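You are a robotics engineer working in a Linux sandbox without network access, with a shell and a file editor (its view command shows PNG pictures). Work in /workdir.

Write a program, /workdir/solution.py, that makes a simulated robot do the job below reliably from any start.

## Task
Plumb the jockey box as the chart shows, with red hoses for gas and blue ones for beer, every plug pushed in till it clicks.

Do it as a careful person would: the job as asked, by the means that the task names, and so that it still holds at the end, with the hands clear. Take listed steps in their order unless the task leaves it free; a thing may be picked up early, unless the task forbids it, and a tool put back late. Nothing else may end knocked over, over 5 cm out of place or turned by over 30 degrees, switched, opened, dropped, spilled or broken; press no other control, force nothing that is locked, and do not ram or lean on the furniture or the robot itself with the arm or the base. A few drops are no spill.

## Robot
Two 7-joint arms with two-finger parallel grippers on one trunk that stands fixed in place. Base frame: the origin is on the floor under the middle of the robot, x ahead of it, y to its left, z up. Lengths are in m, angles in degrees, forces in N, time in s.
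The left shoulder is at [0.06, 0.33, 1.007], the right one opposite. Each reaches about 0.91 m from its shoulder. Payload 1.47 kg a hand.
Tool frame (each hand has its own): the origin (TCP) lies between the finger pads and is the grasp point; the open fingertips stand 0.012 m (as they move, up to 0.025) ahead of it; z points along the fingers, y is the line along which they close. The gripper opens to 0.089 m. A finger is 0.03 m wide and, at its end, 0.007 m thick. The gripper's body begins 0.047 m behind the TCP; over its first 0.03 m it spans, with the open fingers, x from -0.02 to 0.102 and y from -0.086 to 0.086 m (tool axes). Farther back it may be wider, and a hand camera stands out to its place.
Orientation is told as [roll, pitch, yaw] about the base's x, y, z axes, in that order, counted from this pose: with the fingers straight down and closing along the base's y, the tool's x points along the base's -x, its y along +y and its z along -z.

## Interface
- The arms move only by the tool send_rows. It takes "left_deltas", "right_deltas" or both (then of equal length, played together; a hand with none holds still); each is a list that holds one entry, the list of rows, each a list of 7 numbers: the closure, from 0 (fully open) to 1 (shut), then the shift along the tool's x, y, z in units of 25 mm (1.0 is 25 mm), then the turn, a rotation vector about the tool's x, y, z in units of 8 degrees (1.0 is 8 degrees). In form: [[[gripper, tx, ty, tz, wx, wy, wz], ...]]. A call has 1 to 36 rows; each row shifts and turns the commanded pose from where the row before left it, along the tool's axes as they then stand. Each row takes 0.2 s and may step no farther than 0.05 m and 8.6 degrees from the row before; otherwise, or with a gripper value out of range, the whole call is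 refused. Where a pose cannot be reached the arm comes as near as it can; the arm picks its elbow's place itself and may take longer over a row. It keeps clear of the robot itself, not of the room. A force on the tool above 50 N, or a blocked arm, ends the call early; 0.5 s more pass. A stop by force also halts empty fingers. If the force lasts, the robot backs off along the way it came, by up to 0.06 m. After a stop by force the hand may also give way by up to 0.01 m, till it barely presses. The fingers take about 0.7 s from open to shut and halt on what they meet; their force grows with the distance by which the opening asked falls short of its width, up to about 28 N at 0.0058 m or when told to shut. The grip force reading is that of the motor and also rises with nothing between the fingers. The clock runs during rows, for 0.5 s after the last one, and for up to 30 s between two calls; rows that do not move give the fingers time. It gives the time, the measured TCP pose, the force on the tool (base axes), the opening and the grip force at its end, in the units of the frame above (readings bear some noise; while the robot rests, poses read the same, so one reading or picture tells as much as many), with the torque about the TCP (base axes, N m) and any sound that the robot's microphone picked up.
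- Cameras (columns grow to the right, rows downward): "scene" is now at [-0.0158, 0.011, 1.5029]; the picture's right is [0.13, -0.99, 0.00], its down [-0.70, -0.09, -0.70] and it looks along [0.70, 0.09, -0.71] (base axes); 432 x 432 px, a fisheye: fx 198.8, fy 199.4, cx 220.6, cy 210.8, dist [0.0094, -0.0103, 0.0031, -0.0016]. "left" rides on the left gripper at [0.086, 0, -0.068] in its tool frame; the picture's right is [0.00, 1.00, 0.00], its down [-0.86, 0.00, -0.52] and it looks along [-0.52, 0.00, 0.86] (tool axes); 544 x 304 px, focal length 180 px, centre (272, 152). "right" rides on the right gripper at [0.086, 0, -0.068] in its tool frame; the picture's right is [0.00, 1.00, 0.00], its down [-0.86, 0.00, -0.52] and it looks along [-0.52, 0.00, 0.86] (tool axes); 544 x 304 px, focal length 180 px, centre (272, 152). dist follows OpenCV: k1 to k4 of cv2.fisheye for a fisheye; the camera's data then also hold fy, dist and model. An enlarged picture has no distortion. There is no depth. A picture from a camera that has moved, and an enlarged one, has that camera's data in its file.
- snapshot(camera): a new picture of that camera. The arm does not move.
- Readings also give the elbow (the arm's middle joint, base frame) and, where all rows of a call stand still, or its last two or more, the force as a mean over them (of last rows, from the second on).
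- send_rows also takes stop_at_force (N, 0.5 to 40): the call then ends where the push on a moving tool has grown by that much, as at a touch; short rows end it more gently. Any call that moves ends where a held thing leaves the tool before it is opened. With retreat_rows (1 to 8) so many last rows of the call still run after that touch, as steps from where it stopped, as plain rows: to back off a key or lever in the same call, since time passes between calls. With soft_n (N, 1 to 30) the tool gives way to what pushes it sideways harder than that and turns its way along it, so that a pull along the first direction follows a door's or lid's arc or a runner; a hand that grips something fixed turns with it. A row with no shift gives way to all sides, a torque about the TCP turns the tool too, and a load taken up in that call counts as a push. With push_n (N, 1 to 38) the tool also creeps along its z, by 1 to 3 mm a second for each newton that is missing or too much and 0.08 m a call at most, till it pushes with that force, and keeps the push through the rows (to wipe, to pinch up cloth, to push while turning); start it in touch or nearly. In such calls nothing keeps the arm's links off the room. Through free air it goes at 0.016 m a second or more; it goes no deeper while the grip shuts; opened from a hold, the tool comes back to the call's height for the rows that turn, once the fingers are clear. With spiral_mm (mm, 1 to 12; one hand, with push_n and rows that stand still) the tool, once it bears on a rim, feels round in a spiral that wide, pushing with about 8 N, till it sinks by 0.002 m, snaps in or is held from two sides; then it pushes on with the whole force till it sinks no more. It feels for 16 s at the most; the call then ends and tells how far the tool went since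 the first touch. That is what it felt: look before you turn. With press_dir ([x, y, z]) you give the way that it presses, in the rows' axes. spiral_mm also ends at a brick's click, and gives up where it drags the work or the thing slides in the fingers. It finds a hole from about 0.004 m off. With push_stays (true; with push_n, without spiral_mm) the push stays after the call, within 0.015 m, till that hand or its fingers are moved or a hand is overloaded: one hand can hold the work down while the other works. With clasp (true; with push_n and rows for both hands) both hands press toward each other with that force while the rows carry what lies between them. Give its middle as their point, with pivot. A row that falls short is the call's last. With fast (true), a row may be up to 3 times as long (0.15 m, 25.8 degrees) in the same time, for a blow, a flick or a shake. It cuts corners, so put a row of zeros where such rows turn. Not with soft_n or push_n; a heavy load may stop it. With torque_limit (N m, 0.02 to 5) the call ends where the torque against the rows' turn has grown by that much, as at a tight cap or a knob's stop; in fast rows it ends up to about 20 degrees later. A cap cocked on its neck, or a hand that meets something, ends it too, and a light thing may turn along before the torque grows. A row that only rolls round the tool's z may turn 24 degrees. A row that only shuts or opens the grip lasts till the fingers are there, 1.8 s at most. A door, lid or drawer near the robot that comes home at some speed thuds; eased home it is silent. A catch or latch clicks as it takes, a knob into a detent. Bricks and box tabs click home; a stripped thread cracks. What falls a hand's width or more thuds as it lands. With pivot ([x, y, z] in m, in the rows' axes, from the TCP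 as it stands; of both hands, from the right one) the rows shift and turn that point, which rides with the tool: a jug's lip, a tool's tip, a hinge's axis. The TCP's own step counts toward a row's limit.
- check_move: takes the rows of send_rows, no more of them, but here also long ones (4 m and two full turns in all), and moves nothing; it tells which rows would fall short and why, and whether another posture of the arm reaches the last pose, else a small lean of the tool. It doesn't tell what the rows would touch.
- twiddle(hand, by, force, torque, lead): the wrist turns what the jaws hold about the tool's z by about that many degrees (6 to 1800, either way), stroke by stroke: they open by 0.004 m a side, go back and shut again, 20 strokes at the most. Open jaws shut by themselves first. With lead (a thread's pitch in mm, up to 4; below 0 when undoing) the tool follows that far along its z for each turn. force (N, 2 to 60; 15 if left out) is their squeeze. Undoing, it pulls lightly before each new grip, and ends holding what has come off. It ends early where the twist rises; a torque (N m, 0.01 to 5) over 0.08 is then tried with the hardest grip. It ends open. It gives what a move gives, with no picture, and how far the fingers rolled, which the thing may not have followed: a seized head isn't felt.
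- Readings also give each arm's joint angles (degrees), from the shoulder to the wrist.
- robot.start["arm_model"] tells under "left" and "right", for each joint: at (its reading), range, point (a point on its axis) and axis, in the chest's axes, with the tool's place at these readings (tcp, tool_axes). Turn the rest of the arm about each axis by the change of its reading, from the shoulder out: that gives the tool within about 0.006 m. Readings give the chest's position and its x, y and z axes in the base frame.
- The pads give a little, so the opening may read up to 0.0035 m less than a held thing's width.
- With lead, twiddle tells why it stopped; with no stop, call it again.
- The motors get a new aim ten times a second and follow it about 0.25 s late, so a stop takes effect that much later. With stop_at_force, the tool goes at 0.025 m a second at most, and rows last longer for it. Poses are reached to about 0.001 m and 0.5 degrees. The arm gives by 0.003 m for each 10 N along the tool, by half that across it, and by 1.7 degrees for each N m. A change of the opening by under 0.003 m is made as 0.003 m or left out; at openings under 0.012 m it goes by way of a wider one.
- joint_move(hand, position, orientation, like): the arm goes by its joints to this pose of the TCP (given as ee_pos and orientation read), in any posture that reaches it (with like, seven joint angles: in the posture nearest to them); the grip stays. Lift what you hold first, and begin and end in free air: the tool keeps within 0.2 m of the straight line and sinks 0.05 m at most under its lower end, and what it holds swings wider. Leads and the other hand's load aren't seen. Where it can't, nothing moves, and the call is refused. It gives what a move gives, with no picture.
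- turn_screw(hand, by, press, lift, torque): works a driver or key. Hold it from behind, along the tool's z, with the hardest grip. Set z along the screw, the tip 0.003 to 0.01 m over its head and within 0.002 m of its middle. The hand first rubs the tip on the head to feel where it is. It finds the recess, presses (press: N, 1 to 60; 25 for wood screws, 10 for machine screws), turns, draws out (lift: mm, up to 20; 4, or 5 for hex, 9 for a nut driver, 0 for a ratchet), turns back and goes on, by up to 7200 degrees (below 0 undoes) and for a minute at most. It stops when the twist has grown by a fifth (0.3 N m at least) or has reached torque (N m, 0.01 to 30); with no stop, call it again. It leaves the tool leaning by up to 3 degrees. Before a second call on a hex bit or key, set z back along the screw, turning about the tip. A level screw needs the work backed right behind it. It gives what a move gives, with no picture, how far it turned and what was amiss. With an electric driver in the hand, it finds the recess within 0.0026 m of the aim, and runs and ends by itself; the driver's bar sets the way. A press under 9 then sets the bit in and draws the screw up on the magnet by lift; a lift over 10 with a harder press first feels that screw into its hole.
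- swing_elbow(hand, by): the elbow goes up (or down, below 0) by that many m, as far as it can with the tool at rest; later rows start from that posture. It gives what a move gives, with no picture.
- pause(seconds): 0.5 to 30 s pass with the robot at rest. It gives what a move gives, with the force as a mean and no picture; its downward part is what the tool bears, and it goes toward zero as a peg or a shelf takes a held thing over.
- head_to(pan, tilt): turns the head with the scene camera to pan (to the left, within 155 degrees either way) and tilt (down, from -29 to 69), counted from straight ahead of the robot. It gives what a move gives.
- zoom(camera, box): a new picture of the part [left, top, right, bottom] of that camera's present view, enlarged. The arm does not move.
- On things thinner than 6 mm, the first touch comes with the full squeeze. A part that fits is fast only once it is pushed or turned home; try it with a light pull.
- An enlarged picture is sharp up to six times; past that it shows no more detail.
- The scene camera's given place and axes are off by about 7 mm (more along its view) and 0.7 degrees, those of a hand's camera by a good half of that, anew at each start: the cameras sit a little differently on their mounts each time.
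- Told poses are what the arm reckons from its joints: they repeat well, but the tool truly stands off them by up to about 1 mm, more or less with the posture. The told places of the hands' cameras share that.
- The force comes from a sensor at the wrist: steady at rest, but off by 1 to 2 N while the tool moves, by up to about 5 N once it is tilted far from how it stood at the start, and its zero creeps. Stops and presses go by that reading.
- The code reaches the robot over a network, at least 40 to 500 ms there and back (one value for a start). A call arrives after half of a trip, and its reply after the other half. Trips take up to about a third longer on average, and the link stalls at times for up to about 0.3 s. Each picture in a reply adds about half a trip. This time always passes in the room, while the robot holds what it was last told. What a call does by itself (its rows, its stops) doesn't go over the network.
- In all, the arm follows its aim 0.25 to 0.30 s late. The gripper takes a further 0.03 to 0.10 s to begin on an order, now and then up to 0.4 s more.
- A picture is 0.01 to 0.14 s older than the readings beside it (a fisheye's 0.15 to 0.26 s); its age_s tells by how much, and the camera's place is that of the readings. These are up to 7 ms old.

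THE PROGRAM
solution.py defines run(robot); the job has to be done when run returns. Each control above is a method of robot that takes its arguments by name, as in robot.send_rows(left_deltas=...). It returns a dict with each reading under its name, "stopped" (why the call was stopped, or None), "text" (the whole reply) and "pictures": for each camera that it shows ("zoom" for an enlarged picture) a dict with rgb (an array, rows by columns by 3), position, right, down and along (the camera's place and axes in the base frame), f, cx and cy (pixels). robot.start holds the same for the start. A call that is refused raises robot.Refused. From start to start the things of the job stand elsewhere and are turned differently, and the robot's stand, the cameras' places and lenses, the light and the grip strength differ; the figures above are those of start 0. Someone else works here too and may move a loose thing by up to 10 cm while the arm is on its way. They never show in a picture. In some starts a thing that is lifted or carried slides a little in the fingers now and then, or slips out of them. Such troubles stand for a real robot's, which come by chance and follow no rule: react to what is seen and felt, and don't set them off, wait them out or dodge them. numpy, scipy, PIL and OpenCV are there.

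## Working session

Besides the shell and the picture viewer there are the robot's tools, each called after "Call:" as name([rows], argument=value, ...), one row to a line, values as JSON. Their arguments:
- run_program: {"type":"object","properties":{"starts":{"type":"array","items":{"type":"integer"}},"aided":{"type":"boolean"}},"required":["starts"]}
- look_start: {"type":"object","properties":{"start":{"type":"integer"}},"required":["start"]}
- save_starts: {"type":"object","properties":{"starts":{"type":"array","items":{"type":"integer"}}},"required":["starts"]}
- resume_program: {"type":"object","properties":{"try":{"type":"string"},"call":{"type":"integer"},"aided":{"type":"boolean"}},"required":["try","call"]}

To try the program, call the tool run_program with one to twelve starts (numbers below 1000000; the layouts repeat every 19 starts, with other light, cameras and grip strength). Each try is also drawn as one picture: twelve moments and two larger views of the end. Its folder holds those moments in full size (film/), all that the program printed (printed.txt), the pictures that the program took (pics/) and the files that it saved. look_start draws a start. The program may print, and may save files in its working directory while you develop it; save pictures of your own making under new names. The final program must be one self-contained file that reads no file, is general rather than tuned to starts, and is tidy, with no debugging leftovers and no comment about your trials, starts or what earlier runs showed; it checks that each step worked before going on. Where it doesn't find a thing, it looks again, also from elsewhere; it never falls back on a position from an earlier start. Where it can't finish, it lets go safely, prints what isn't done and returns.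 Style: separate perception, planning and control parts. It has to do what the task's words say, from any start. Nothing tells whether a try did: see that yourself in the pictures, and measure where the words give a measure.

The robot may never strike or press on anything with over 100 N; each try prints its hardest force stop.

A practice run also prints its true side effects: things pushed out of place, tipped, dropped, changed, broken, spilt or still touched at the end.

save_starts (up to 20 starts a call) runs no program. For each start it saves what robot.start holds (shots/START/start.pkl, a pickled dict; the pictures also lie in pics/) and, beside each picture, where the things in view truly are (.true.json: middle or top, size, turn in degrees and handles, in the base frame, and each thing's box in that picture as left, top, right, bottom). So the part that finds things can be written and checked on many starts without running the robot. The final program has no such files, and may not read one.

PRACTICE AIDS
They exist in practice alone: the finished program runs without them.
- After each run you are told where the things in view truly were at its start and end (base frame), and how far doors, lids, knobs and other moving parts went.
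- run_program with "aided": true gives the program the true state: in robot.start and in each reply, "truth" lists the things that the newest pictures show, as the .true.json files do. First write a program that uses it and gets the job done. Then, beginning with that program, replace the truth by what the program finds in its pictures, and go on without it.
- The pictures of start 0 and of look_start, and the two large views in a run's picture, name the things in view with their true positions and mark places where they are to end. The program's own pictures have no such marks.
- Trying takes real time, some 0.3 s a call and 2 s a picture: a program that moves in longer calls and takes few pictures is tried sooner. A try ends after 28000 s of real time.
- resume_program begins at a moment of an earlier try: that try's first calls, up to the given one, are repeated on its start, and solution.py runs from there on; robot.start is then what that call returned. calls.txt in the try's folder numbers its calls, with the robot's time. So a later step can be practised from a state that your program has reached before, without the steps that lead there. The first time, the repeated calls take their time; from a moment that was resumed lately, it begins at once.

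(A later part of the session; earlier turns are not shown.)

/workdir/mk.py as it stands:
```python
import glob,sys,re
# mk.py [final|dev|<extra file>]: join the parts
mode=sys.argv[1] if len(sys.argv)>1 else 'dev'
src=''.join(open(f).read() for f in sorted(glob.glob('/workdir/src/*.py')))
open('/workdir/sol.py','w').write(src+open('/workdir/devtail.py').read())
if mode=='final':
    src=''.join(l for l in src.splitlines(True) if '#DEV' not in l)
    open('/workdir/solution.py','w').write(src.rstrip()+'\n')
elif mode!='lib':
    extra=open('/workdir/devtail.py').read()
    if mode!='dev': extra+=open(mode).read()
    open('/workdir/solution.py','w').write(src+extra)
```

```bash
cd /workdir && cat src/4_model.py
```

```text
# ======================================================================================
# Planning
# ======================================================================================
# A pose is (x, y, z, yaw, pitch, roll) of the point between a hand's fingertips. At pitch 0
# the fingers point down and the camera is behind them, seen along the yaw. A plug is held
# across the fingers with its tip pointing away from the camera. The hand leans back from
# the plug, most of all for the tall box, to keep the gripper's body off the panel, and it
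# rolls about the plug where something stands close beside it.

HOLD_POINT = np.array([0.0, 0.0, 0.0213])
LEANS = {"regulator": np.radians([16, 25]), "box": np.radians([24]), "keg": np.radians([16, 25])}
BLOCKED = 0.3
LOW = 0.05
# A finished hose from its panel on: (share of the way across to the keg, share of its bow, height).
ARCH = np.array([(0, 0.2, 0.055), (0.05, 0.6, 0.04), (0.25, 0.9, 0.04), (0.55, 1, 0.07), (0.8, 0.82, 0.15), (0.93, 0.4, 0.24)])
FINGERS_DOWN = np.diag([-1.0, 1.0, -1.0])


def pose_at(point, yaw, pitch=0.0, roll=0.0):
    return np.r_[point, yaw, pitch, roll]


def moved(pose, shift):
    return pose + np.r_[shift, 0, 0, 0]


def axes_at(yaw, pitch, roll=0.0):
    return Rotation.from_euler("yxz", np.stack(np.broadcast_arrays(pitch, roll, yaw), -1)).as_matrix()


def tool_of(pose):
    """The TCP and the tool's axes for a pose, or for many."""
    axes = axes_at(*pose[..., 3:].T) @ FINGERS_DOWN
    return pose[..., :3] - axes @ HOLD_POINT, axes


def plug_axes(pose, socket):
    """The directions (along, left, up) of a plug that a hand at this pose holds before a socket."""
    return axes_at(pose[3], np.pi / 2 * socket.on_keg, pose[5])


def rising(pose):
    """The way up out of a grasp, for each metre of height: straight, or along fingers that are rolled."""
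    return UP + np.tan(pose[5]) * heading(pose[3] - np.pi / 2)


def through(start, waypoints, step=0.035, twist=0.125):
    """Poses (or pairs of them) in even steps from `start` through the waypoints."""
    poses = []
    for stop in waypoints:
        change = stop - start
        sizes = np.linalg.norm(change.reshape(-1, 2, 3), axis=-1) / [step, twist]
        count = max(1, int(np.ceil(sizes.max())))
        poses += [start + change * number / count for number in range(1, count + 1)]
        start = stop
    return np.array(poses)


def shoulder_of(hand):
    return np.array([0.06, 0.33 * SIDE[hand], 1.007])


def stretch(point, hand):
    """How far a point lies from this hand's shoulder, seen from above."""
    return np.linalg.norm(np.asarray(point)[..., :2] - shoulder_of(hand)[:2], axis=-1)


def extension(pose, hand):
    """How far the wrist is from the shoulder at this pose; the arm is straight at 0.65."""
    tcp, axes = tool_of(pose)
    x, y, z = (tcp - shoulder_of(hand)) @ axes
    return float(np.hypot(np.hypot(x, y) - 0.076, z - 0.247))


def park_pose(hand):
    """Where a hand waits, out of the head camera's way."""
    return pose_at([0.20, 0.55 * SIDE[hand], 1.13], SIDE[hand] * np.pi / 4)


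def fingertip_drop(pose, opening):
    """How far the lowest corner of a fingertip is below the point between the fingertips."""
    return 0.003 * np.cos(pose[4]) + 0.015 * abs(np.sin(pose[4])) + (opening / 2 + 0.007) * abs(np.sin(pose[5]))


@dataclass
class Grip:
    """How a plug sits in a hand: the lean, and its tip's place (along, left, up) from the fingers."""
    lean: float
    tip: np.ndarray

    @classmethod
    def at(cls, pose, height):
        """The grip on a lying plug when the hand is at this pose, so high over the table."""
        return cls(-pose[4], np.array([STEM_END - HOLD_DISTANCE, 0.0, BODY_RADIUS - height]))

    @property
    def middle(self):
        """The place of the middle of the plug's body."""
        return self.tip - [STEM_END - BODY_END / 2, 0, 0]

    def slipped(self, shift, tilt):
        """The grip after the plug has shifted and tilted about its middle."""
        return Grip(self.lean + tilt, (self.middle + shift) @ turn([0, tilt, 0]) + self.tip - self.middle)

    def pose_before(self, socket, like, gap):
        """The pose with the plug's tip this far before a socket, turned about the plug `like` another."""
        pose = pose_at(socket.at(-gap), like[3], np.pi / 2 * socket.on_keg - self.lean, like[5])
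        return moved(pose, -plug_axes(pose, socket) @ self.tip)


# ---- Room for the hand ---------------------------------------------------------------

def hand_shape(opening):
    """The hand as balls (x, y, z, radius) in the tool's frame."""
    return np.array([(x, side * y, z, radius) for side in (1, -1) for x, y, z, radius in [
        (0, opening / 2, 0.012, 0.014), (0, opening / 2 + 0.005, -0.012, 0.015), (0, 0.038 + 0.36 * opening, -0.044, 0.016),
        (0, 0.024, -0.078, 0.027), (0, 0.024, -0.11, 0.027), (0, 0.024, -0.14, 0.027),
        (-0.04, 0.01, -0.088, 0.017), (-0.04, 0.01, -0.125, 0.017),
        (0, 0.012, -0.18, 0.04), (0, 0, -0.23, 0.042), (0, 0, -0.28, 0.05),
        (0.088, 0, -0.072, 0.02), (0.05, 0, -0.11, 0.016)]])


def distance_to_fixtures(points, bench):
    """How far these points are from the kegs, the regulator, the box and the plugs in them."""
    def outside(*excess):
        return np.linalg.norm(np.maximum(excess, 0), axis=0) + np.minimum(np.max(excess, axis=0), 0)

    height, distances = points[..., 2] - bench.table, []
    for fixture in bench.fixtures:
        offset = points - fixture.middle
        if fixture.kind == "keg":
            away = np.linalg.norm(offset[..., :2], axis=-1)
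            distances += [outside(away - KEG_RADIUS, height - 0.115), outside(away - 0.06, offset[..., 2])]
        for front, rear, width, top in BLOCKS.get(fixture.kind, ()):
            distances.append(outside(np.abs(offset @ fixture.back - (front + rear) / 2) - (rear - front) / 2,
                                     np.abs(offset @ np.cross(fixture.back, UP)) - width / 2, height - top))
    for socket in bench.sockets:
        if socket.filled:
            distances += [np.linalg.norm(points - socket.at(-run), axis=-1) - 0.009 for run in (0.01, 0.025, 0.04)]
    return np.min(distances, axis=0)


def hand_balls(poses, opening):
    """The middles of the hand's balls at each of these poses, and their radii."""
    (tcps, axes), shape = tool_of(np.atleast_2d(poses)), hand_shape(opening)
    return tcps[:, None] + np.einsum("nij,bj->nbi", axes, shape[:, :3]), shape[:, 3]


def clearance(poses, bench, opening=0.02):
    """The least distance of the hand from the fixtures at each of these poses."""
    middles, radii = hand_balls(poses, opening)
    return (distance_to_fixtures(middles, bench) - radii).min(1)


def way_is_clear(waypoints, bench, margin=0.004, loaded=False, opening=0.02):
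    poses = np.vstack([waypoints[0], through(waypoints[0], waypoints[1:], step=0.012)])
    tips = poses[3:, :3] + 0.033 * axes_at(poses[3:, 3], poses[3:, 4] + LEANS["keg"][0])[..., 0]
    if loaded and distance_to_fixtures(tips, bench).min(initial=1) < 0.004:
        return False
    return clearance(poses, bench, opening).min() > margin


def keeps_off(waypoints, strands):
    """Whether the hand goes this way with no more than a brush against the finished hoses."""
    middles, radii = hand_balls(through(waypoints[0], waypoints[1:], step=0.008), 0.02)
    return np.all(cKDTree(strands).query(middles)[0] > 0.6 * radii + 0.002)


def room_along(points, yaws, runs, things):
    """How near, seen from above, these things come to spots so far ahead of each of the points."""
    tree = cKDTree(things[:, :2])
    return np.min([tree.query((points + run * heading(yaws))[..., :2])[0] for run in runs], axis=0)


def low_ones(strands, bench):
    """The parts of the finished hoses that lie too low to be pushed aside by the hand."""
    return strands[strands[:, 2] < bench.table + LOW]


def overhang(points, yaws, strands, bench):
    """How much the finished hoses, which arch over the table, are in the way of a hand at these points.

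    From BLOCKED on, one could get between the fingers; less is for those that the hand would push aside.
    """
    return (20 * np.maximum(0.045 - room_along(points, yaws, (0.01, -0.02), strands), 0)
            + 3 * np.maximum(0.05 - room_along(points, yaws, (-0.06, -0.09, -0.12), strands[strands[:, 2] > bench.table + LOW]), 0))


def hindrance(points, yaws, strands, bench):
    """How much the finished hoses hang over plugs at these points, lie on them or cut them off from the robot."""
    way_out = room_along(points, np.full(np.shape(yaws), np.pi), np.arange(0.03, 0.25, 0.04), strands)
    return (np.minimum(overhang(points, yaws, strands, bench) + BLOCKED * ramp(way_out, 0.065, 0.035), 2 * BLOCKED)
            + 0.5 * np.minimum(overhang(points, yaws, low_ones(strands, bench), bench), 2 * BLOCKED))


def expected_course(panel, bench):
    """About how the hose from this socket to its keg will arch; the nearer the keg, the further it bows out."""
    keg, back = bench.keg_socket(panel).at(FERRULE_END), panel.fixture.back
    left = np.cross(UP, back)
    span = (keg - panel.point) @ left
    shares, bows, heights = ARCH.T[..., None]
    nodes = (panel.point + shares * span * left - bows * (0.27 - 0.25 * abs(span)) * back) * [1, 1, 0] + (bench.table + heights) * UP
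    return resampled(np.vstack([nodes, keg]), 0.004)


def finger_rooms(point, yaw, clutter):
    """How far to the left and to the right of a grasp the nearest thing lies that a finger could land on."""
    along, across = ((clutter - point) @ heading(yaw + angle) for angle in (0, np.pi / 2))
    return np.array([np.min(side * across, where=(np.abs(along) < 0.018) & (side * across > -0.002), initial=0.05) for side in (1, -1)])
```

```bash
cd /workdir && sed -n 1,400p src/5_plans.py
```

```text
# ---- Taking hold ---------------------------------------------------------------------

CRUISE_HEIGHT = 0.32
HOVER_HEIGHT = 0.05
CARRY_HEIGHT = 0.24
SWING_HEIGHT = 0.24
LOOK_GAP = 0.04
# How far a held plug may be from the socket of its other end, and how far apart the tips of a stretched hose lie.
TAUT, STRETCHED = 0.57, 0.752
# How much of a hose, from the tip of its plug on, stands straight out of a socket.
STUB = 0.17
# A hose that is held farther than this behind its plug does not follow where the fingers point.
LONG_LEAD = 0.16
PLUG_OPENINGS = (0.032, 0.027, 0.023)
HOSE_OPENINGS = (0.026, 0.018)
# How a hand may stand over what it takes: (turn from the way that the plug points, lean, roll).
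FOR_SOCKET = {kind: [(0, lean, roll) for lean in leans for roll in (0, -0.16, 0.16)] for kind, leans in LEANS.items()}
FOR_PLUG_SHIFT = [(flip, 0.17 * (not roll), roll) for flip in (0, np.pi) for roll in (0, -0.16, 0.16, -0.3, 0.3, -0.42, 0.42)]
FOR_HOSE_SHIFT = [(flip, 0, roll) for flip in (0, np.pi) for roll in (0, -0.2, 0.2)]


@dataclass(eq=False)
class Grasp:
    """A way to take a plug, or (with no plug) to take its hose `behind` the plug."""
    hand: str
    colour: str
    pose: np.ndarray
    flip: float
    opening: float
    plug: Plug = None
    behind: float = 0.0
    cost: float = 0.0
    approach: list = None

    @property
    def rise(self):
        """How high the hand has to be for the plug to be off the table."""
        return 0.04 + 0.5 * min(self.behind, LONG_LEAD)

    def is_free_of(self, strands, bench):
        return overhang(self.pose[:3], self.pose[3], strands, bench) < BLOCKED

    @property
    def hover(self):
        return moved(self.pose, HOVER_HEIGHT * rising(self.pose))

    @property
    def grip(self):
        return Grip.at(self.pose, fingertip_drop(self.pose, self.opening))


def can_face(yaw, hand):
    """Whether the hand's wrist may be able to take this yaw."""
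    return -60 < SIDE[hand] * np.degrees(yaw) < 320


def can_reach(pose, hand):
    return can_face(pose[3], hand) and extension(pose, hand) < 0.63 and stretch(pose, hand) > 0.17


def aloft(pose, hand, bench):
    """The pose above this one from which the hand travels, drawn in where the arm is short."""
    shoulder = shoulder_of(hand)[:2]
    reach = np.clip(stretch(pose, hand), 0.26, 0.55)
    return pose_at(np.r_[shoulder + reach * unit(pose[:2] - shoulder), bench.table + CRUISE_HEIGHT], pose[3], -0.15)


def has_approach(grasp, survey, bench):
    """Find a way from the waiting place to just over a grasp; False if the hand has no room there.

    Where a finished hose is in the way, the hand comes down in front of it and moves in low.
    """
    if grasp.approach is None:
        top = aloft(grasp.pose, grasp.hand, bench)
        ways = ([moved(top, [-back, 0, 0]), moved(grasp.hover, [-front, 0, 0.04 * (front < 0.05)]), grasp.hover]
                for back, front in ((0, 0), (0.05, 0.017), (0.1, 0.033), (0.08, 0.07), (0.12, 0.11)))
        ways = [way for way in ways if stretch(way[0], grasp.hand) > 0.15] or [[top, moved(grasp.hover, 0.04 * UP), grasp.hover]]
        grasp.approach = next((way for way in sorted(ways, key=lambda way: not keeps_off(way[:2], survey.strands))
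                               if way_is_clear([park_pose(grasp.hand)] + way + [grasp.pose], bench, opening=grasp.opening)), [])
    return bool(grasp.approach)


def grasps_at(point, axis, openings, others, stances, hands, survey, bench, **what):
    """The ways for these hands to close their fingers round what lies at this point along this axis.

    The upper finger of a hand that is well rolled passes over a hose that lies beside a plug.
    """
    rooms, over_hoses = (finger_rooms(point, bearing(axis), things) for things in (others, others[others[:, 2] > bench.table + 0.007]))
    over_hoses = np.where(rooms > 0.009, over_hoses - BODY_RADIUS, rooms)
    for hand, (flip, lean, roll), turns in itertools.product(hands, stances, (-1, 0, 1)):
        pose = pose_at(point, bearing(axis) + flip + 2 * np.pi * turns, -lean, roll)
        room = np.where(np.array([1, -1]) * roll * np.cos(flip) > 0.25, over_hoses, rooms).min()
        opening = next((opening for opening in openings[bool(roll):] if opening / 2 + 0.008 < room), None)
        misses = bench.missed(pose)
        if not opening or misses > 1 or not can_reach(pose, hand) or bench.inside(point) < 0.012:
            continue
        hindered = min(overhang(point, pose[3], survey.strands, bench), 2 * BLOCKED)
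        if overhang(point, pose[3], low_ones(survey.strands, bench), bench) < BLOCKED and clearance(pose, bench, opening)[0] > 0.004:
            yield Grasp(hand, pose=pose, flip=flip, opening=opening, **what,
                        cost=8 * (openings[0] - opening) + 0.6 * abs(roll) + 0.5 * abs(lean - stances[0][1]) * (not roll) + hindered
                        + 0.1 * misses + max(stretch(point, hand) - 0.5, 0) + 0.03 * abs(SIDE[hand] * pose[3] - np.pi / 2))


def clutter_round(plug, survey):
    """All that lies on the table but the plug itself."""
    offset = survey.clutter - plug.face
    along, across = offset @ plug.axis, offset @ np.cross(UP, plug.axis)
    own = (np.abs(across) < 0.016) & (along > BODY_END - 0.012) & (along < 0.012)
    others = [other.at(run) for other in survey.plugs if other is not plug for run in np.arange(BODY_END, STEM_END, 0.003)]
    paths = [hose.path for hose in survey.hoses if hose is not survey.hose_of(plug)]
    return np.vstack([survey.clutter[~own], np.reshape(others, (-1, 3))] + paths)


def clutter_beside(hose, survey):
    """All that lies on the table but this hose and its plugs."""
    own = hose.spots
    widths = np.where(np.arange(len(own)) < len(hose.path), 0.008, 0.016)
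    distances, nearest = cKDTree(own[:, :2]).query(survey.clutter[:, :2])
    return np.vstack([survey.clutter[distances > widths[nearest]]] + [other.path for other in survey.hoses if other is not hose])


def plug_grasps(plug, stances, survey, bench, hands=HANDS):
    """The ways to take a plug straight from the table, the best first."""
    if not isinstance(plug, Plug):
        return []
    grasps = grasps_at(plug.at(HOLD_DISTANCE), plug.axis, PLUG_OPENINGS, clutter_round(plug, survey), stances, hands,
                       survey, bench, colour=plug.colour, plug=plug)
    return sorted(grasps, key=lambda grasp: grasp.cost)


def free_grasps(plug, stances, survey, bench, hands=HANDS):
    """The ways to take a plug that the hand can get to past the finished hoses, the best first."""
    return [grasp for grasp in plug_grasps(plug, stances, survey, bench, hands)
            if grasp.is_free_of(survey.strands, bench) and has_approach(grasp, survey, bench)]


def hose_grasps(hose, end, survey, bench, hands):
    """The ways to take a hose near one end."""
    path, others = hose.path_from(end), clutter_beside(hose, survey)
    run = arc_lengths(path)
    for distance in np.arange(0.025, min(run[-1] - 0.02, HOSE_LENGTH / 2 - hose.hidden(end)), 0.015):
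        ahead, point, back = (path[np.searchsorted(run, distance + shift)] for shift in (-0.015, 0, 0.015))
        behind = distance + hose.hidden(end) + HOLD_DISTANCE - FERRULE_END
        for grasp in grasps_at(point, heading(bearing(ahead - back)), HOSE_OPENINGS, others, FOR_HOSE_SHIFT, hands,
                               survey, bench, colour=hose.colour, behind=behind):
            grasp.cost += 0.25 + 4 * behind
            yield grasp


# ---- Carrying ------------------------------------------------------------------------

@dataclass(eq=False)
class Errand:
    """One hand's part of a plan: take hold, lift (in step with the other hand, if that has a
    part too), and carry to a socket or to a place on the table."""
    grasp: Grasp
    lift: list
    carry: list
    socket: Socket = None
    tipping: "Tipping" = None

    @property
    def waypoints(self):
        end = [self.grasp.grip.pose_before(self.socket, self.carry[-1], -STEM_END - 0.008)] if self.socket else []
        return self.grasp.approach + [self.grasp.pose] + self.lift + self.carry + end


def lifted(grasp, rise, back):
    """The pose to which a hand rises from a grasp, drawing back along the hose and coming upright."""
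    away = min(2 * rise, 0.1) * (rising(grasp.pose) - UP) - back * heading(grasp.pose[3] + grasp.flip)
    return pose_at(grasp.pose[:3] + rise * UP + away, *grasp.pose[3:5])


def has_room_at(socket, grip, like, hand, bench):
    way = [grip.pose_before(socket, like, gap) for gap in (LOOK_GAP, -STEM_END)]
    return extension(way[1], hand) < 0.615 and way_is_clear(way, bench)


def ways_to_panel(start, grip, hand, socket, bench):
    """Ways to a socket of the regulator or the box, the plainest first."""
    for roll in sorted(np.linspace(-0.9, 0.9, 13), key=abs):
        like = pose_at(socket.point, bearing(socket.fixture.back), 0, roll)
        if abs(like[3] - start[3]) < np.radians(280) and has_room_at(socket, grip, like, hand, bench):
            staged = moved(grip.pose_before(socket, like, LOOK_GAP + 0.025), 0.02 * UP)
            for share, back in ((0.7, 0.02), (0.7, 0.07), (0.2, 0.07), (0.2, 0.14)):
                middle = moved(start + share * (staged - start), [-back, 0, 0.02])
                yield [middle, staged, grip.pose_before(socket, like, LOOK_GAP)]


def ways_to_keg(start, grip, hand, socket, bench):
    """Ways to a socket on a keg; the hand tips over while it points across, where the wrist turns freely."""
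    for angle in (120, 105, 135, 90, 150, 160, 170, 75, 185):
        like = pose_at(socket.point, SIDE[hand] * np.radians(angle))
        if has_room_at(socket, grip, like, hand, bench):
            over = grip.pose_before(socket, like, LOOK_GAP)
            for back in (0.08, 0.15):
                middle = pose_at(over[:3] + [-back, 0, 0.03], SIDE[hand] * np.radians(min(angle, 120)), 0.75 * over[4])
                yield [middle, moved(over, [-0.02, 0, 0.03]), over]


def way_to(socket, start, grip, hand, bench, tether=None):
    """The best clear way to a socket that leaves slack in a hose tied at `tether`; None if there is none."""
    ways = (ways_to_keg if socket.on_keg else ways_to_panel)(start, grip, hand, socket, bench)
    if bench.misses:
        ways = sorted(ways, key=lambda way: bench.missed(way[-1]))
    return next((way for way in ways if is_slack([start] + way, tether) and way_is_clear([start] + way, bench, loaded=True)), None)


def is_slack(way, tether):
    if tether is None:
        return True
    spans = [np.linalg.norm(pose[:3] - tether) for pose in way]
    return max(spans) <= max(spans[0], TAUT)


def tether_of(hose):
    return hose.anchor and hose.anchor.at(FERRULE_END)


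def lifting_ways(hose, grasps, ends, survey, bench):
    """Ways on which both hands raise a hose, round the front of any that arch over it, and come to these poses."""
    firsts = [lifted(grasp, 0.05, 0.015) for grasp in grasps]
    middle = np.mean(firsts, 0)[:3]

    def stage(span, front, height):
        share = min(span / np.linalg.norm(firsts[0][:3] - firsts[1][:3]), 1)
        points = [middle + share * (first[:3] - middle) for first in firsts]
        return [pose_at([max(min(point[0], front), 0.22), point[1], bench.table + height], *first[3:5])
                for point, first in zip(points, firsts)]

    routes = [[stage(0.56, max(first[0] for first in firsts) - back, CARRY_HEIGHT)] for back in (0.0, 0.04, 0.08)]
    front = survey.strands[:, 0].min(initial=np.inf) - 0.05
    if front < hose.path[:, 0].max():
        routes.insert(0, [stage(0.63, front, 0.15), stage(0.58, front, CARRY_HEIGHT + 0.08)])
    for route in routes:
        ways = [list(way) for way in zip(firsts, *route, ends)]
        if all(way_is_clear([grasp.pose] + way, bench, loaded=True) and keeps_off([grasp.pose] + way, survey.strands)
               for grasp, way in zip(grasps, ways)):
            yield ways


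def grasp_pairs(hose, hands, stances, survey, bench):
    """The ways for these hands to take both plugs of a hose, each from its own stances, the best first."""
    if not all(isinstance(end, Plug) for end in hose.ends) or abs(hose.path[0, 1] - hose.path[-1, 1]) < 0.2:
        return []
    plugs = sorted(hose.ends, key=lambda plug: SIDE[hands[1]] * plug.face[1])
    choices = [free_grasps(plug, some, survey, bench, [hand]) for plug, some, hand in zip(plugs, stances, hands)]
    return sorted(itertools.product(*choices), key=lambda pair: pair[0].cost + pair[1].cost)


def liftings(hose, hands, kinds, waiting, survey, bench):
    """Grasps on both plugs, fit for sockets of these kinds, and ways to lift the hose till the second hand is about at `waiting`."""
    for grasps in grasp_pairs(hose, hands, [FOR_SOCKET[kind] for kind in kinds], survey, bench):
        places = ([pose_at(np.r_[waiting - [back, SIDE[hands[1]] * apart], bench.table + CARRY_HEIGHT + 0.3 * back],
                           SIDE[grasp.hand] * np.pi / 2, grasp.pose[4]) for grasp, apart in zip(grasps, (0.5, 0))]
                  for back in (0, 0.06, 0.12))
        ways = (lifts for ends in places for lifts in lifting_ways(hose, grasps, ends, survey, bench))
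        yield from ((grasps, lifts) for lifts in itertools.islice(ways, 2))


def hands_for(panel, bench):
    """The hand away from the keg that belongs to this socket, and the one on its side."""
    return HANDS[::-1] if bench.keg_socket(panel).point[1] > panel.point[1] else HANDS


def holding_up(start, others_way, panel, keg, hand, survey, bench):
    """Where a hand keeps a hose from sweeping the table while the other hand takes its end this way to a panel; None if nowhere."""
    for aside, height, back in itertools.product((0.45, 0.38, 0.3), (0.33, 0.27), (0.19, 0.25, 0.31)):
        pose = np.r_[keg.point[0] - back, panel.point[1] + SIDE[hand] * aside, bench.table + height, start[3:]]
        if (can_reach(pose, hand) and max(np.linalg.norm((other - pose)[:3]) for other in others_way) < TAUT + 0.02
                and way_is_clear([start, pose], bench, loaded=True) and keeps_off([start, pose], survey.strands)):
            return pose
    return None


def two_handed_plans(hose, panel, survey, bench):
    """Plans that take a hose by both its plugs and connect it, first at the panel, then at the keg."""
    keg, hands = bench.keg_socket(panel), hands_for(panel, bench)
    waiting = np.array([keg.point[0] - 0.19, panel.point[1] + SIDE[hands[1]] * min(abs(keg.point[1] - panel.point[1]) + 0.1, 0.42)])
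    for (first, second), lifts in liftings(hose, hands, (panel.fixture.kind, "keg"), waiting, survey, bench):
        to_panel = way_to(panel, lifts[0][-1], first.grip, first.hand, bench)
        held_up = holding_up(lifts[1][-1], to_panel, panel, keg, second.hand, survey, bench) if to_panel else None
        to_keg = held_up is not None and way_to(keg, held_up, second.grip, second.hand, bench, panel.at(FERRULE_END))
        if to_keg:
            yield [Errand(first, lifts[0] + to_panel[:1], to_panel[1:], panel), Errand(second, lifts[1] + [held_up], to_keg, keg)]


def relay_plans(hose, panel, survey, bench):
    """Plans for a panel that only the hand on the keg's side reaches: the other lays its plug down for that hand."""
    waiting = panel.point[:2] - [0.2, 0]
    for (far, near), lifts in liftings(hose, hands_for(panel, bench), ("keg", panel.fixture.kind), waiting, survey, bench):
        carry = way_to(panel, lifts[1][-1], near.grip, near.hand, bench, lifts[0][-1][:3])
        asides = (way for way in ways_aside(far, lifts[0][-1], panel, survey, bench) if stretch(way[-1], near.hand) < 0.68)
        for aside in itertools.islice(asides, 2 if carry else 0):
            yield [Errand(near, lifts[1], carry, panel), Errand(far, lifts[0], aside)]


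def one_handed_plans(hose, end, socket, survey, bench):
    """Plans that take one plug and push it into this socket."""
    for grasp in free_grasps(end, FOR_SOCKET[socket.fixture.kind], survey, bench):
        lift = lifted(grasp, 0.12 if socket.on_keg else 0.06, 0.025)
        way = way_to(socket, lift, grasp.grip, grasp.hand, bench, tether_of(hose))
        if way and way_is_clear([grasp.pose, lift], bench) and keeps_off([grasp.pose, lift, way[0]], survey.strands):
            yield [Errand(grasp, [lift], way, socket)]


# ---- Looking ahead -------------------------------------------------------------------
# Here a hose is a line of points from one plug's tip to the other's. Lines come in stacks, so
# that many ways in which a hose might lie are weighed at once.

def plugs_on(lines):
    """Where the plug at the start of each of these lines is held, and the way that it points."""
    outward = unit((lines[:, 0] - lines[:, 5]) * [1, 1, 0])
    return lines[:, 0] - (STEM_END - HOLD_DISTANCE) * outward, np.arctan2(outward[:, 1], outward[:, 0])


def taking_costs(lines, hand, bench):
    """How hard it is for this hand to take the plug at the start of each line, other hoses aside.

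    At about BLOCKED it has to be shifted first, and at twice that it can only be drawn away by its hose.
    """
    points, yaws = plugs_on(lines)
    reach, inside = stretch(points, hand), bench.inside(points)
    poses = np.column_stack(np.broadcast_arrays(*points.T[:2], bench.table + BODY_RADIUS, yaws, -LEANS["box"][0], 0))
    return (3 * np.maximum(reach - 0.55, 0) + 3 * np.maximum(0.24 - reach, 0) + 2 * np.maximum(0.07 - inside, 0)
            + 2 * BLOCKED * (ramp(clearance(poses, bench, PLUG_OPENINGS[0]), 0.02, -0.035) + ramp(inside, 0.03, 0.0)))


def gaps(lines, others):
    """How far, seen from above, each point of a line is from the other line."""
    first, second = (some[..., 0] + 1j * some[..., 1] for some in (lines, others))
    return np.abs(first[:, :, None] - second[:, None]).min(2)


def crowding(lines, others):
    """How much another hose, and more so its plugs, is in the way of the fingers at the start of each line."""
    room = np.minimum(gaps(lines[:, 2:6], others), gaps(lines[:, 2:6], others[:, np.r_[1:5, -5:-1]]) - 0.006).min(1)
    return 1.7 * BLOCKED * ramp(room, 0.036, 0.0)


def piles_of(crossings):
    """How often each hose lies on each other one."""
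    return sum((Counter({(crossing.upper, crossing.lower): crossing.weight}) for crossing in crossings), Counter())


def burden(times):
    """The risk in raising a hose on which another lies so many times: that one may be wound round it or thrown off the table."""
    return 3 * BLOCKED * np.minimum(times, 1) + 0.15 * times


def passes(starts, stops, line):
    """How often the straight way from each start to its stop crosses a line; a near miss counts in part."""
    ways, offsets = unit(stops - starts)[:, None], line - starts[:, None]
    along, across = np.sum(offsets * ways, -1), np.cross(ways, offsets)[..., 2]
    ahead = np.where(along > 0, np.linalg.norm(stops - starts, axis=1)[:, None] - along, -1)
    crossed = np.sum((across[:, 1:] * across[:, :-1] < 0) & (ahead[:, 1:] > 0), axis=1)
    return np.maximum(crossed, 0.6 * ramp(np.min(np.abs(across), axis=1, where=ahead > 0.1, initial=1), 0.025, 0.008))


def peril(lines, bench):
    """How near each of these lines is to sliding over the table's edge."""
    return 4 * BLOCKED * ramp(bench.inside(lines[:, 6:-6:3]).min(1), 0.035, -0.02)


def contact(lines, hose, survey):
    """The share of each of these lines that lies on or right beside the other loose hoses."""
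    others = np.vstack([NOTHING] + [other.spots for other in survey.hoses if other is not hose])
    return np.mean(cKDTree(others[:, :2]).query(lines[:, ::2, :2])[0] < 0.014, axis=1)


def highest(values):
    return functools.reduce(np.maximum, values, np.zeros((1, 1)))


def span_of(panel, bench):
    return np.linalg.norm(bench.keg_socket(panel).point - panel.point)


class Outlook:
    """How hard it will be to connect the loose hoses, in each order in which that can be done.

    A finished hose arches over the table and the hoses that are still on it. The arches that are there or come
    next count the most, as there is time to get out from under the others.
    """
    ARCH_WEIGHTS = (1.5, 1.5, 0.7, 0.5)

    def __init__(self, survey, bench, shifted=None, lays=None):
        """With `lays`, it is for each of the ways in which the `shifted` hose may come to lie."""
        piles = lays.piles(shifted, survey) if shifted else piles_of(survey.crossings)
        self.bench, self.hoses = bench, [hose for hose in survey.hoses if not hose.anchor]
        self.panels = [socket for socket in bench.sockets if not socket.on_keg and not socket.filled]
        lines = {hose: lays.lines if hose is shifted else hose.line(hose.ends[0])[None] for hose in self.hoses}
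        ends = {hose: sorted([line, line[:, ::-1]], key=lambda end: -end[:, 0, 1].mean()) for hose, line in lines.items()}
        arches = {None: survey.strands, **{panel: expected_course(panel, bench) for panel in self.panels}}
        self.taking = {hose: sum(taking_costs(end, hand, bench) for end, hand in zip(ends[hose], HANDS)) for hose in self.hoses}
        self.perils = {hose: peril(line, bench) for hose, line in lines.items()}
        self.crowded, self.burdened, self.hindered = {}, {}, {}
        for hose, other in itertools.permutations(self.hoses, 2):
```

```bash
cd /workdir && sed -n 401,800p src/5_plans.py
```

```text
            self.crowded[hose, other] = np.array([crowding(end, lines[other]) for end in ends[hose]])
            self.burdened[hose, other] = burden(piles[other, hose]) + 0.05 * piles[hose, other]
        self.buried = {hose: np.minimum(sum(piles[other, hose] for other in self.hoses), 1) for hose in self.hoses}
        for hose, (panel, strands) in itertools.product(self.hoses, arches.items()):
            depth = np.maximum(lines[hose][..., 0].mean(1) - strands[:, 0].min(initial=np.inf), 0)
            self.hindered[hose, panel] = np.array([hindrance(*plugs_on(end), strands, bench) for end in ends[hose]] + [1.2 * depth])

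    def access(self, hose, later, built):
        """How hard it is to get at both plugs of a hose, with these still on the table and those connections built."""
        return (self.taking[hose] * (1.5 if built else 1) + highest(self.crowded[hose, other] for other in later).sum(0)
                + highest(weight * self.hindered[hose, arch] for arch, weight in zip((None,) + built, self.ARCH_WEIGHTS)).sum(0))

    def difficulty(self, hose, panel, later, built):
        """Of each colour the long connection should come first, as the short one bows out over more of the table."""
        longer = any(other.colour == panel.colour and other not in built and span_of(other, self.bench) > span_of(panel, self.bench)
                     for other in self.panels)
        return (self.access(hose, later, built) * (1 + 0.5 * self.buried[hose]) + sum(self.burdened[hose, other] for other in later)
                + 2 * BLOCKED * longer + self.perils[hose] * (1 if built else 0.5))

    def beginnings(self):
        """For each hose and socket to begin with, the cost of the easiest order."""
        costs = {}
        for hoses, panels in itertools.product(itertools.permutations(self.hoses), itertools.permutations(self.panels, len(self.hoses))):
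            if hoses and all(hose.colour == panel.colour for hose, panel in zip(hoses, panels)):
                cost = sum(self.difficulty(hoses[i], panels[i], hoses[i + 1:], panels[:i]) for i in range(len(hoses)))
                costs[hoses[0], panels[0]] = np.minimum(cost, costs.get((hoses[0], panels[0]), np.inf))
        return costs

    def cost(self):
        return np.min(list(self.beginnings().values()) or [[0.0]], axis=0)


# ---- Moving a hose to a better place -------------------------------------------------

@dataclass
class Lays:
    """Ways in which a hose may lie once one end has been laid down anew: its lines from that end, and
    the roots from which it runs straight there.

    Held low, a hose is drawn along its own course. Held `high`, it stretches out, and its other plug comes
    straight toward the hand. Either way it has to be pulled; pushed back along itself, it bulges and springs.
    """
    before: np.ndarray
    high: bool
    lines: np.ndarray
    roots: np.ndarray
    costs: np.ndarray

    @classmethod
    def of(cls, line, high, anchored, survey, bench):
        tips = np.array(list(itertools.product(np.arange(0.2, 0.72, 0.015), np.arange(-0.68, 0.69, 0.02), [bench.table + BODY_RADIUS])))
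        length, travel = arc_lengths(line)[-1], np.linalg.norm(tips - line[0], axis=1)
        fixed = STUB * anchored
        reaches = np.minimum(0.33 + travel + (high or anchored), length - fixed)
        roots = points_along(line, reaches)
        spans = np.linalg.norm(tips - roots, axis=1)
        slack = (STRETCHED - fixed - 0.05 * anchored if high or anchored else np.linalg.norm(line[0] - roots, axis=1)) - spans
        runs = np.linspace(0, STRETCHED if high or anchored else length, LINE_POINTS)[:, None]
        lines = np.where((runs < spans)[..., None], tips + runs[..., None] * unit(roots - tips), points_along(line, reaches + runs - spans))
        good = (travel > 0.04) & (bench.inside(tips) > 0.03) & (slack > 0 if anchored else slack < 0.03)
        belly = np.sqrt(3 / 8 * spans * np.maximum(reaches - spans - 0.006, 0))
        costs = (0.07 * travel + (5 if anchored else 1) * np.maximum(slack - 0.01, 0)
                 + 2 * BLOCKED * (not anchored) * ramp(bench.inside((tips + roots) / 2) - belly, 0.03, -0.03))
        lays = cls(line, high, lines.swapaxes(0, 1), roots, costs).only(good)
        near_part = lays.lines[:, :50:3]
        lays.costs += ramp(distance_to_fixtures(near_part, bench).min(1), 0.03, 0)
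        return lays.only(cKDTree(survey.strands[:, :2]).query(near_part[..., :2])[0].min(1) > 0.02 * high - 0.001)

    @classmethod
    def lanes(cls, hose, survey, bench):
        """The straight lines across the table, in front of the finished hoses, in which both hands can lay a hose."""
        places = np.array(list(itertools.product(np.arange(0.2, 0.64, 0.012), np.arange(-0.27, 0.28, 0.03),
                                                 [bench.table + BODY_RADIUS], np.linspace(-0.2, 0.2, 9))))
        lines = places[:, None, :3] + STRETCHED * np.linspace(0.5, -0.5, LINE_POINTS)[:, None] * heading(np.pi / 2 + places[:, 3:])
        lines = lines[bench.inside(lines[:, [0, -1]]).min(1) > 0.04]
        lines = lines[np.minimum(distance_to_fixtures(lines[:, ::3], bench),
                                 cKDTree(survey.strands[:, :2]).query(lines[:, ::3, :2])[0] + 0.01).min(1) > 0.03]
        before = max((hose.line(end) for end in hose.ends), key=lambda line: line[0, 1])
        travel = np.linalg.norm(lines - before, axis=2)
        return cls(before, True, lines, lines[:, -1], 0.07 * travel.mean(1) + 0.8 * contact(lines, hose, survey)).only(travel.max(1) > 0.03)

    def only(self, rows):
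        return replace(self, lines=self.lines[rows], roots=self.roots[rows], costs=self.costs[rows])

    def run_to(self, points):
        """How far these points are along the hose as it lay before."""
        return arc_lengths(self.before)[cKDTree(self.before[:, :2]).query(points[..., :2])[1]]

    def piles(self, hose, survey):
        """How often each hose will lie on each other one.

        The end comes down on top of all that it passes. If it is held low, it is free to move only as far
        as the first hose that lies on it; the crossings from there on stay till the other end is drawn out of them.
        """
        own = [crossing for crossing in survey.crossings if hose in (crossing.upper, crossing.lower)]
        piles, pivots = piles_of(crossing for crossing in survey.crossings if crossing not in own), self.roots
        if not self.high:
            pinned = min((self.run_to(crossing.point) for crossing in own if crossing.lower is hose), default=np.inf)
            free = np.minimum(self.run_to(self.roots), pinned - 0.04)
            pivots, tails = points_along(self.before, free), self.run_to(self.lines[:, -1])
            for crossing in own:
                run = self.run_to(crossing.point)
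                piles[crossing.upper, crossing.lower] += crossing.weight * (free < run) * ramp(run - tails, 0.05, 0.01)
        for other in survey.hoses:
            if other is not hose:
                piles[hose, other] += passes(self.lines[:, 0], pivots, other.line(other.ends[0]))
        return piles

    def holds(self, grasp, start, bench):
        """The poses of a hand with this grasp that lay the end down, and the effort to get there from `start`.

        The longer the end that dangles from the hand, the more room it needs from the table's edge.
        """
        plugs, yaws = plugs_on(self.lines)
        points, turns = plugs - grasp.behind * heading(yaws), wrap(yaws + grasp.flip - start[3])
        room = np.minimum(bench.inside(plugs), bench.inside(points))
        travel = np.linalg.norm((points - start[:3])[:, :2], axis=1)
        return (np.column_stack(np.broadcast_arrays(*points.T, start[3] + turns, grasp.pose[4], 0)),
                self.costs + 0.03 * np.abs(turns) + (not self.high) * (0.02 + 0.2 * travel + grasp.behind)
                + 2 * np.maximum(stretch(points, grasp.hand) - 0.58, 0) + 8 * np.maximum(0.04 + 0.5 * grasp.behind - room, 0))


def swing(grasp, lift, pose, root, bench):
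    """Waypoints on which a hand raises a hose, swings it about `root` into line with a pose, and draws it there."""
    def raised(like, span):
        offset = (like[:3] - root) * [1, 1, 0]
        spot = root + (min(np.linalg.norm(offset), span) - 0.07) * unit(offset)
        return pose_at(np.r_[spot[:2], bench.table + max(SWING_HEIGHT, grasp.behind + 0.03)], like[3], pose[4])

    return [raised(lift, np.inf), raised(pose, STRETCHED - STEM_END + HOLD_DISTANCE - grasp.behind), raised(pose, np.inf)]


def way_down(grasp, pose):
    """The last waypoints before a hand lays a hose down at this pose; they lay its dangling end out."""
    return [moved(pose, grasp.rise * UP + 0.3 * min(grasp.behind, LONG_LEAD) * heading(pose[3] + grasp.flip)), moved(pose, 0.012 * UP)]


def can_lay(grasp, way, tether, strands, bench):
    return (all(can_reach(pose, grasp.hand) for pose in way) and is_slack(way, tether)
            and way_is_clear(way, bench, loaded=True, opening=grasp.opening) and keeps_off(way, strands))


def free_end_costs(lines, hose, anchor, survey, bench):
    """How hard it is to take the free plug of a hose that is plugged in at `anchor`, for each of these lines."""
    others = (crowding(lines, other.line(other.ends[0])[None]) for other in survey.hoses if other is not hose)
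    return (taking_costs(lines, hands_for(anchor, bench)[1], bench)
            + highest(others)[0] + hindrance(*plugs_on(lines), survey.strands, bench))


def ways_aside(grasp, start, anchor, survey, bench):
    """Ways to lay down a held plug whose hose has been plugged in at `anchor`, the best first."""
    lays = Lays.of(np.array([start[:3], anchor.at(STEM_END - STUB), anchor.at(STEM_END)]), False, True, survey, bench)
    poses, efforts = lays.holds(grasp, start, bench)
    costs = efforts + free_end_costs(lays.lines, survey.hose_of(grasp.plug), anchor, survey, bench)
    ways = (way_down(grasp, pose) for pose in poses[np.argsort(costs)[:200]])
    return itertools.islice((way for way in ways if can_lay(grasp, [start] + way, anchor.at(FERRULE_END), survey.strands, bench)), 10)


@dataclass
class Shift:
    """A way to lay a hose down anew with one hand: how hard the job is after it, what it takes, and how far it moves each end."""
    hose: Hose
    grasp: Grasp
    pose: np.ndarray
    root: np.ndarray
    after: float
    effort: float
    moves: dict

    def plans(self, strands, survey, bench):
        """Its plan, if the hand has room for it and keeps off these parts of the finished hoses."""
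        grasp = self.grasp
        lift = lifted(grasp, grasp.rise, 0.005 + 0.1 * grasp.behind)
        way = ([] if self.root is None else swing(grasp, lift, self.pose, self.root, bench)) + way_down(grasp, self.pose)
        if (grasp.is_free_of(strands, bench) and has_approach(grasp, survey, bench) and way_is_clear([grasp.pose, lift], bench)
                and keeps_off([grasp.pose, lift], strands) and can_lay(grasp, [lift] + way, tether_of(self.hose), strands, bench)):
            yield [Errand(grasp, [lift], way)]


def upset_by(hose, survey):
    """The risk in raising this hose."""
    piles = piles_of(survey.crossings)
    return sum(burden(piles[other, hose]) for other in survey.hoses)


def drag_of(hose, survey):
    """The risk in each metre by which this hose is drawn along: those on it, and more so those wound round it, come along."""
    piles = piles_of(survey.crossings)
    return sum(min(piles[other, hose], 1) * (0.3 + 0.9 * min(piles[hose, other], 1)) for other in survey.hoses)


def shifts_by(hose, end, survey, bench, hands=HANDS, least=0.0):
    """The best shifts of a hose by this end that move its other end by `least` or more."""
    grasps = plug_grasps(end, FOR_PLUG_SHIFT, survey, bench, hands) + list(hose_grasps(hose, end, survey, bench, hands))
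    grasps, line = sorted(grasps, key=lambda grasp: grasp.cost)[:24], hose.line(end)
    can_rise = not hose.anchor and cKDTree(survey.strands[:, :2]).query(line[:, :2])[0].min() > 0.02
    upset, drag = 1.3 * upset_by(hose, survey), drag_of(hose, survey)
    for high in {False, bool(can_rise)}:
        lays = Lays.of(line, high, bool(hose.anchor), survey, bench)
        lays = lays.only(np.linalg.norm(lays.lines[:, -1] - line[-1], axis=1) >= least)
        if not grasps or not len(lays.lines):
            continue
        after = (free_end_costs(lays.lines, hose, hose.anchor, survey, bench) if hose.anchor
                 else Outlook(survey, bench, hose, lays).cost())
        lays.costs += upset if high else drag * np.linalg.norm(lays.lines[:, -1] - line[-1], axis=1)
        for grasp in grasps:
            poses, efforts = lays.holds(grasp, grasp.pose, bench)
            order = np.argsort(after + efforts)
            if grasp.behind > LONG_LEAD and not high:
                order = order[(poses[order, :3] - grasp.pose[:3]) @ heading(grasp.pose[3] + grasp.flip) < 0.1]
            for i in order[[rank for rank in (0, 3, 10, 30, 80) if rank < len(order)]]:
                moves = dict(zip((end, hose.other(end)), np.linalg.norm((lays.lines[i] - line)[[0, -1], :2], axis=1)))
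                yield Shift(hose, grasp, poses[i], lays.roots[i] if high else None, after[i], 0.1 + efforts[i] + 0.4 * grasp.cost, moves)


def lane_plans(hose, pairs, line, survey, bench):
    """Plans in which both hands take a hose by its plugs and lay it along this line."""
    def pose_of(grasp, height, pull=0.0):
        (point,), (yaw,) = plugs_on(line[None, ::int(SIDE[grasp.hand])])
        return pose_at(point + height * UP + pull * heading(yaw), grasp.pose[3] + wrap(yaw + grasp.flip - grasp.pose[3]), grasp.pose[4])

    for grasps in pairs[:6]:
        downs = [[pose_of(grasp, 0.14, -0.008), pose_of(grasp, 0.06, -0.001), pose_of(grasp, 0.012, 0.001)] for grasp in grasps]
        if all(can_lay(grasp, down, None, survey.strands, bench) for grasp, down in zip(grasps, downs)):
            for lifts in itertools.islice(lifting_ways(hose, grasps, [down[0] for down in downs], survey, bench), 1):
                yield [Errand(grasp, lift + down[1:], down[-1:]) for grasp, lift, down in zip(grasps, lifts, downs)]


# ---- A hose under a keg --------------------------------------------------------------

@dataclass
class Tipping:
    """How a hand takes a keg by the block on its top, and the arc from upright on which it tips it back."""
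    hand: str
    keg: Fixture
    approach: list
    arc: list
    back: list
    upright: np.ndarray

    @property
    def waypoints(self):
        return self.approach + self.back + self.arc[:1]


def tipping_of(keg, rim_distance, bench):
    """Tip a keg till a plug can pass under it, so far from the point of the rim that it stands on."""
    hand, lean = HANDS[int(keg.middle[1] < 0)], bench.lean_of(keg)
    hinge = np.cross(UP, keg.back)
    pivot = keg.middle + turn(lean * hinge) @ (KEG_RADIUS * keg.back - KINDS["keg"][2] * UP)
    grip = (KEG_BLOCK_OFFSET - KEG_RADIUS) * keg.back + (KINDS["keg"][2] - 0.01) * UP

    def holding(angle):
        return pose_at(pivot + turn(angle * hinge) @ grip, bearing(keg.back) + SIDE[hand] * np.pi / 2, 0.6, SIDE[hand] * angle)

    angles = np.linspace(0, np.arcsin(min(0.026 / rim_distance, 0.35)), 8)
    over = moved(holding(lean), 0.06 * UP)
    return Tipping(hand, keg, [aloft(over, hand, bench), over, holding(lean)], [holding(angle) for angle in angles],
                   [holding(angle) for angle in angles if angle > lean], pivot + (keg.points - pivot) @ turn(lean * hinge))


def keg_on(hose, bench):
    """The keg that stands on a hose, pinches it with its rim or hides one of its plugs, if any."""
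    unclear = [hose.path_from(end)[0] for end in hose.ends if end is None or (isinstance(end, Plug) and end.score < 0.85)]
    return next((keg for keg in bench.kegs for points, room in ((hose.path, 0.003 + 0.002 * min(bench.snags, 2)), (unclear, 0.025))
                 if any(np.linalg.norm((point - keg.middle)[:2]) < KEG_RADIUS + room for point in points)), None)


def unpinning_plans(hose, keg, survey, bench):
    """Plans in which one hand tips a keg and the other draws the hose out from under it."""
    stuck = min(hose.ends, key=lambda end: np.linalg.norm(hose.path_from(end)[0] - keg.middle))
    line = hose.line(stuck)
    away = np.linalg.norm((line - keg.middle)[:, :2], axis=1)
    tipping = tipping_of(keg, KEG_RADIUS + (keg.middle - line[away.argmin()]) @ keg.back, bench)
    shifts = shifts_by(hose, hose.other(stuck), survey, bench, set(HANDS) - {tipping.hand}, arc_lengths(line)[away < max(KEG_RADIUS, away.min()) + 0.02][-1])
    for shift in sorted(shifts, key=lambda shift: shift.after + shift.effort):
        yield from ([replace(errand, tipping=tipping)] for errand, in shift.plans(survey.strands, survey, bench))


# ---- What to do next -----------------------------------------------------------------

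def hanging_ends(hose, bench):
    """The ends of a hose that stick out over the table's edge."""
    return [end for end in hose.free_ends if bench.inside(hose.line(end)[2:8]).min() < 0]


def safe_shifts(hose, survey, bench):
    """The shifts of a hose; one that hangs over the table's edge is taken by that end or, failing that, drawn away from that edge."""
    hanging = hanging_ends(hose, bench)
    for end in hose.free_ends:
        far_tip = hose.line(end)[-1]
        for shift in shifts_by(hose, end, survey, bench):
            if end in hanging or not hanging:
                yield shift
            elif bench.inside(far_tip + shift.pose[:3] - shift.grasp.pose[:3]) > bench.inside(far_tip) + 0.06:
                yield replace(shift, effort=shift.effort + 2)


def shifting_options(hose, now, survey, bench):
    """Costs, hands and plans of the shifts that make the job easier than it is `now`, or at least move a plug that cannot be taken.

    The gain is doubtful where the hose drags others along or is held far from its plug.
    """
    stuck = [end for end in hose.free_ends if not free_grasps(end, FOR_SOCKET["box"], survey, bench)]
    doubt = 0.1 + 0.2 * ramp(contact(hose.line(hose.ends[0])[None], hose, survey)[0], 0, 0.3)
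    for shift in safe_shifts(hose, survey, bench):
        gain = now - shift.after
        if gain > 0.06 or any(shift.moves[end] > 0.06 for end in stuck or hose.free_ends):
            cost = shift.after + shift.effort + (gain * (doubt + shift.grasp.behind) if gain > 0.06 else 0.5 if stuck else 1.2)
            yield cost, shift.grasp.hand, shift.plans(survey.strands, survey, bench)
            if shift.root is None and len(survey.strands):
                yield cost + 0.25, shift.grasp.hand, shift.plans(low_ones(survey.strands, bench), survey, bench)


def lane_options(hose, now, survey, bench):
    """The same for both hands, which lay the whole hose just where they mean to."""
    pairs = grasp_pairs(hose, HANDS, [FOR_PLUG_SHIFT] * 2, survey, bench)
    lays = pairs and Lays.lanes(hose, survey, bench)
    if lays and len(lays.lines):
        after = Outlook(survey, bench, hose, lays).cost()
        costs = after + lays.costs + 0.12 + 1.3 * upset_by(hose, survey) + 0.2 * sum(grasp.cost for grasp in pairs[0])
        for i in np.argsort(costs)[:200:5]:
            if after[i] < now - 0.06:
                yield costs[i], "both", lane_plans(hose, pairs, lays.lines[i], survey, bench)


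def best_first(options):
    return (plan for _, some in sorted(options, key=lambda option: option[0]) for plan in itertools.islice(some, 10))


class Planner:
    """Offers plans, and grows wary of shifting hoses about in ways that have not made the job easier."""

    def __init__(self, bench):
        self.bench, self.done, self.easiest, self.flops = bench, 0, np.inf, []

    def take_stock(self, survey, last_plan):
        done, cost = sum(socket.filled for socket in self.bench.sockets), Outlook(survey, self.bench).cost()[0]
        if done > self.done:
            self.done, self.easiest, self.flops = done, np.inf, []
        if last_plan and cost > self.easiest - 0.06:
            self.flops.append((last_plan[0].grasp.colour, "both" if len(last_plan) > 1 else last_plan[0].grasp.hand))
        self.easiest = min(self.easiest, cost)

    def warily(self, hose, options):
        return [(cost + 0.12 * len(self.flops) + 0.12 * self.flops.count((hose.colour, hand)), plans) for cost, hand, plans in options]

    def urgent_plans(self, survey):
        """The plans for a hose that hangs over the table's edge, is plugged in at one end only or lies under a keg."""
        bench = self.bench
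        for hose in survey.hoses:
            if hanging_ends(hose, bench) and not hose.anchor and not keg_on(hose, bench):
                options = shifting_options(hose, Outlook(survey, bench).cost()[0], survey, bench)
                yield from itertools.islice(best_first(self.warily(hose, options)), 20)
        for hose in survey.hoses:
            if hose.anchor:
                end = hose.other(hose.anchor)
                yield from one_handed_plans(hose, end, bench.keg_socket(hose.anchor), survey, bench)
                now = free_end_costs(hose.line(end)[None], hose, hose.anchor, survey, bench)[0]
                yield from itertools.islice(best_first(self.warily(hose, shifting_options(hose, now, survey, bench))), 20)
            elif keg_on(hose, bench):
                yield from itertools.islice(unpinning_plans(hose, keg_on(hose, bench), survey, bench), 20)

    def usual_plans(self, survey, free):
        """The plans for these hoses that leave the easiest job first; one for which a plan exists is easier to get at than it looks."""
        bench, outlook, options = self.bench, Outlook(survey, self.bench), []
        for (hose, panel), (cost,) in outlook.beginnings().items():
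            if hose in free:
                cost += 0.7 * upset_by(hose, survey) - 0.5 * outlook.access(hose, set(outlook.hoses) - {hose}, ())[0]
                options += [(cost, two_handed_plans(hose, panel, survey, bench)), (cost + 0.2, relay_plans(hose, panel, survey, bench))]
                options += [(cost + 4, one_handed_plans(hose, end, panel, survey, bench)) for end in hose.ends]
        for hose, kind in itertools.product(free, (lane_options, shifting_options)):
            options += self.warily(hose, kind(hose, outlook.cost()[0], survey, bench))
        return itertools.islice(best_first(options), 100)

    def plans(self, survey, last_plan=None):
        """Every plan worth trying, the best first; the last ones chance pushing a finished hose aside or a pull against a keg."""
        self.take_stock(survey, last_plan)
        note("   stock", round(Outlook(survey, self.bench).cost()[0], 2), round(self.easiest, 2), len(self.flops))  #DEV
        loose = [hose for hose in survey.hoses if not hose.anchor]
        for seen in [survey] + [replace(survey, strands=NOTHING)] * bool(len(survey.strands)):
            yield from self.urgent_plans(seen)
            yield from self.usual_plans(seen, [hose for hose in loose if not keg_on(hose, self.bench)])
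        yield from self.usual_plans(survey, [hose for hose in loose if keg_on(hose, self.bench)])
```

```bash
cd /workdir && cat t17.py | head -20; python -m black --version; python -m yapf --version; python -m autopep8 --version; python -m pyflakes --version; which ruff; python mk.py lib; cat src/*.py | grep -v '#DEV' | awk '{l=length($0); if(l>150)a++; else if(l>140)b++; else if (l>130)c++; else if (l>120)d++; else if (l>100) e++} END{print a,b,c,d,e,NR}'; du -sh runs; df -h . | tail -1
```

```text
from sol import *
import glob,json
def load(d,k):
    b,s=load_bench(f'{d}/state{k:02d}.pkl'); t=s['top']; t['rgb']=cv2.imread(f'{d}/top{k:02d}.png')[:,:,::-1].copy()
    return b,View(**t)
if __name__=='__main__':
    b,top=load('runs/025_start109',1)
    keg=[f for f in b.fixtures if f.kind=='keg'][0]
    v=close_up(top,keg.middle,0.0004,0.09); a=v.rgb[:,:,::-1].copy()
    for i in range(-8,9):
        cv2.line(a,(0,225+25*i),(12,225+25*i),(0,255,255),1); cv2.line(a,(225+25*i,0),(225+25*i,12),(0,255,255),1)
    ps=sorted(glob.glob('runs/025_start109/pics/*.png')+glob.glob('runs/025_start109/pics/*.jpg')); print(len(ps),[p[-16:] for p in ps[10:18]])
    ims=[cv2.resize(cv2.imread(p),(805,450)) for p in ps[13:14]]
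    cv2.imwrite('v/a.png',np.hstack([cv2.resize(a,(450,450))]+ims))
2 1 35 52 199 2494
8.9G	runs
/dev/vda        252G   11G   71G  14% /
python3.13: No module named black
python3.13: No module named yapf
python3.13: No module named autopep8
python3.13: No module named pyflakes
which: no ruff in (/usr/local/sbin:/usr/local/bin:/usr/sbin:/usr/bin:/sbin:/bin)
```

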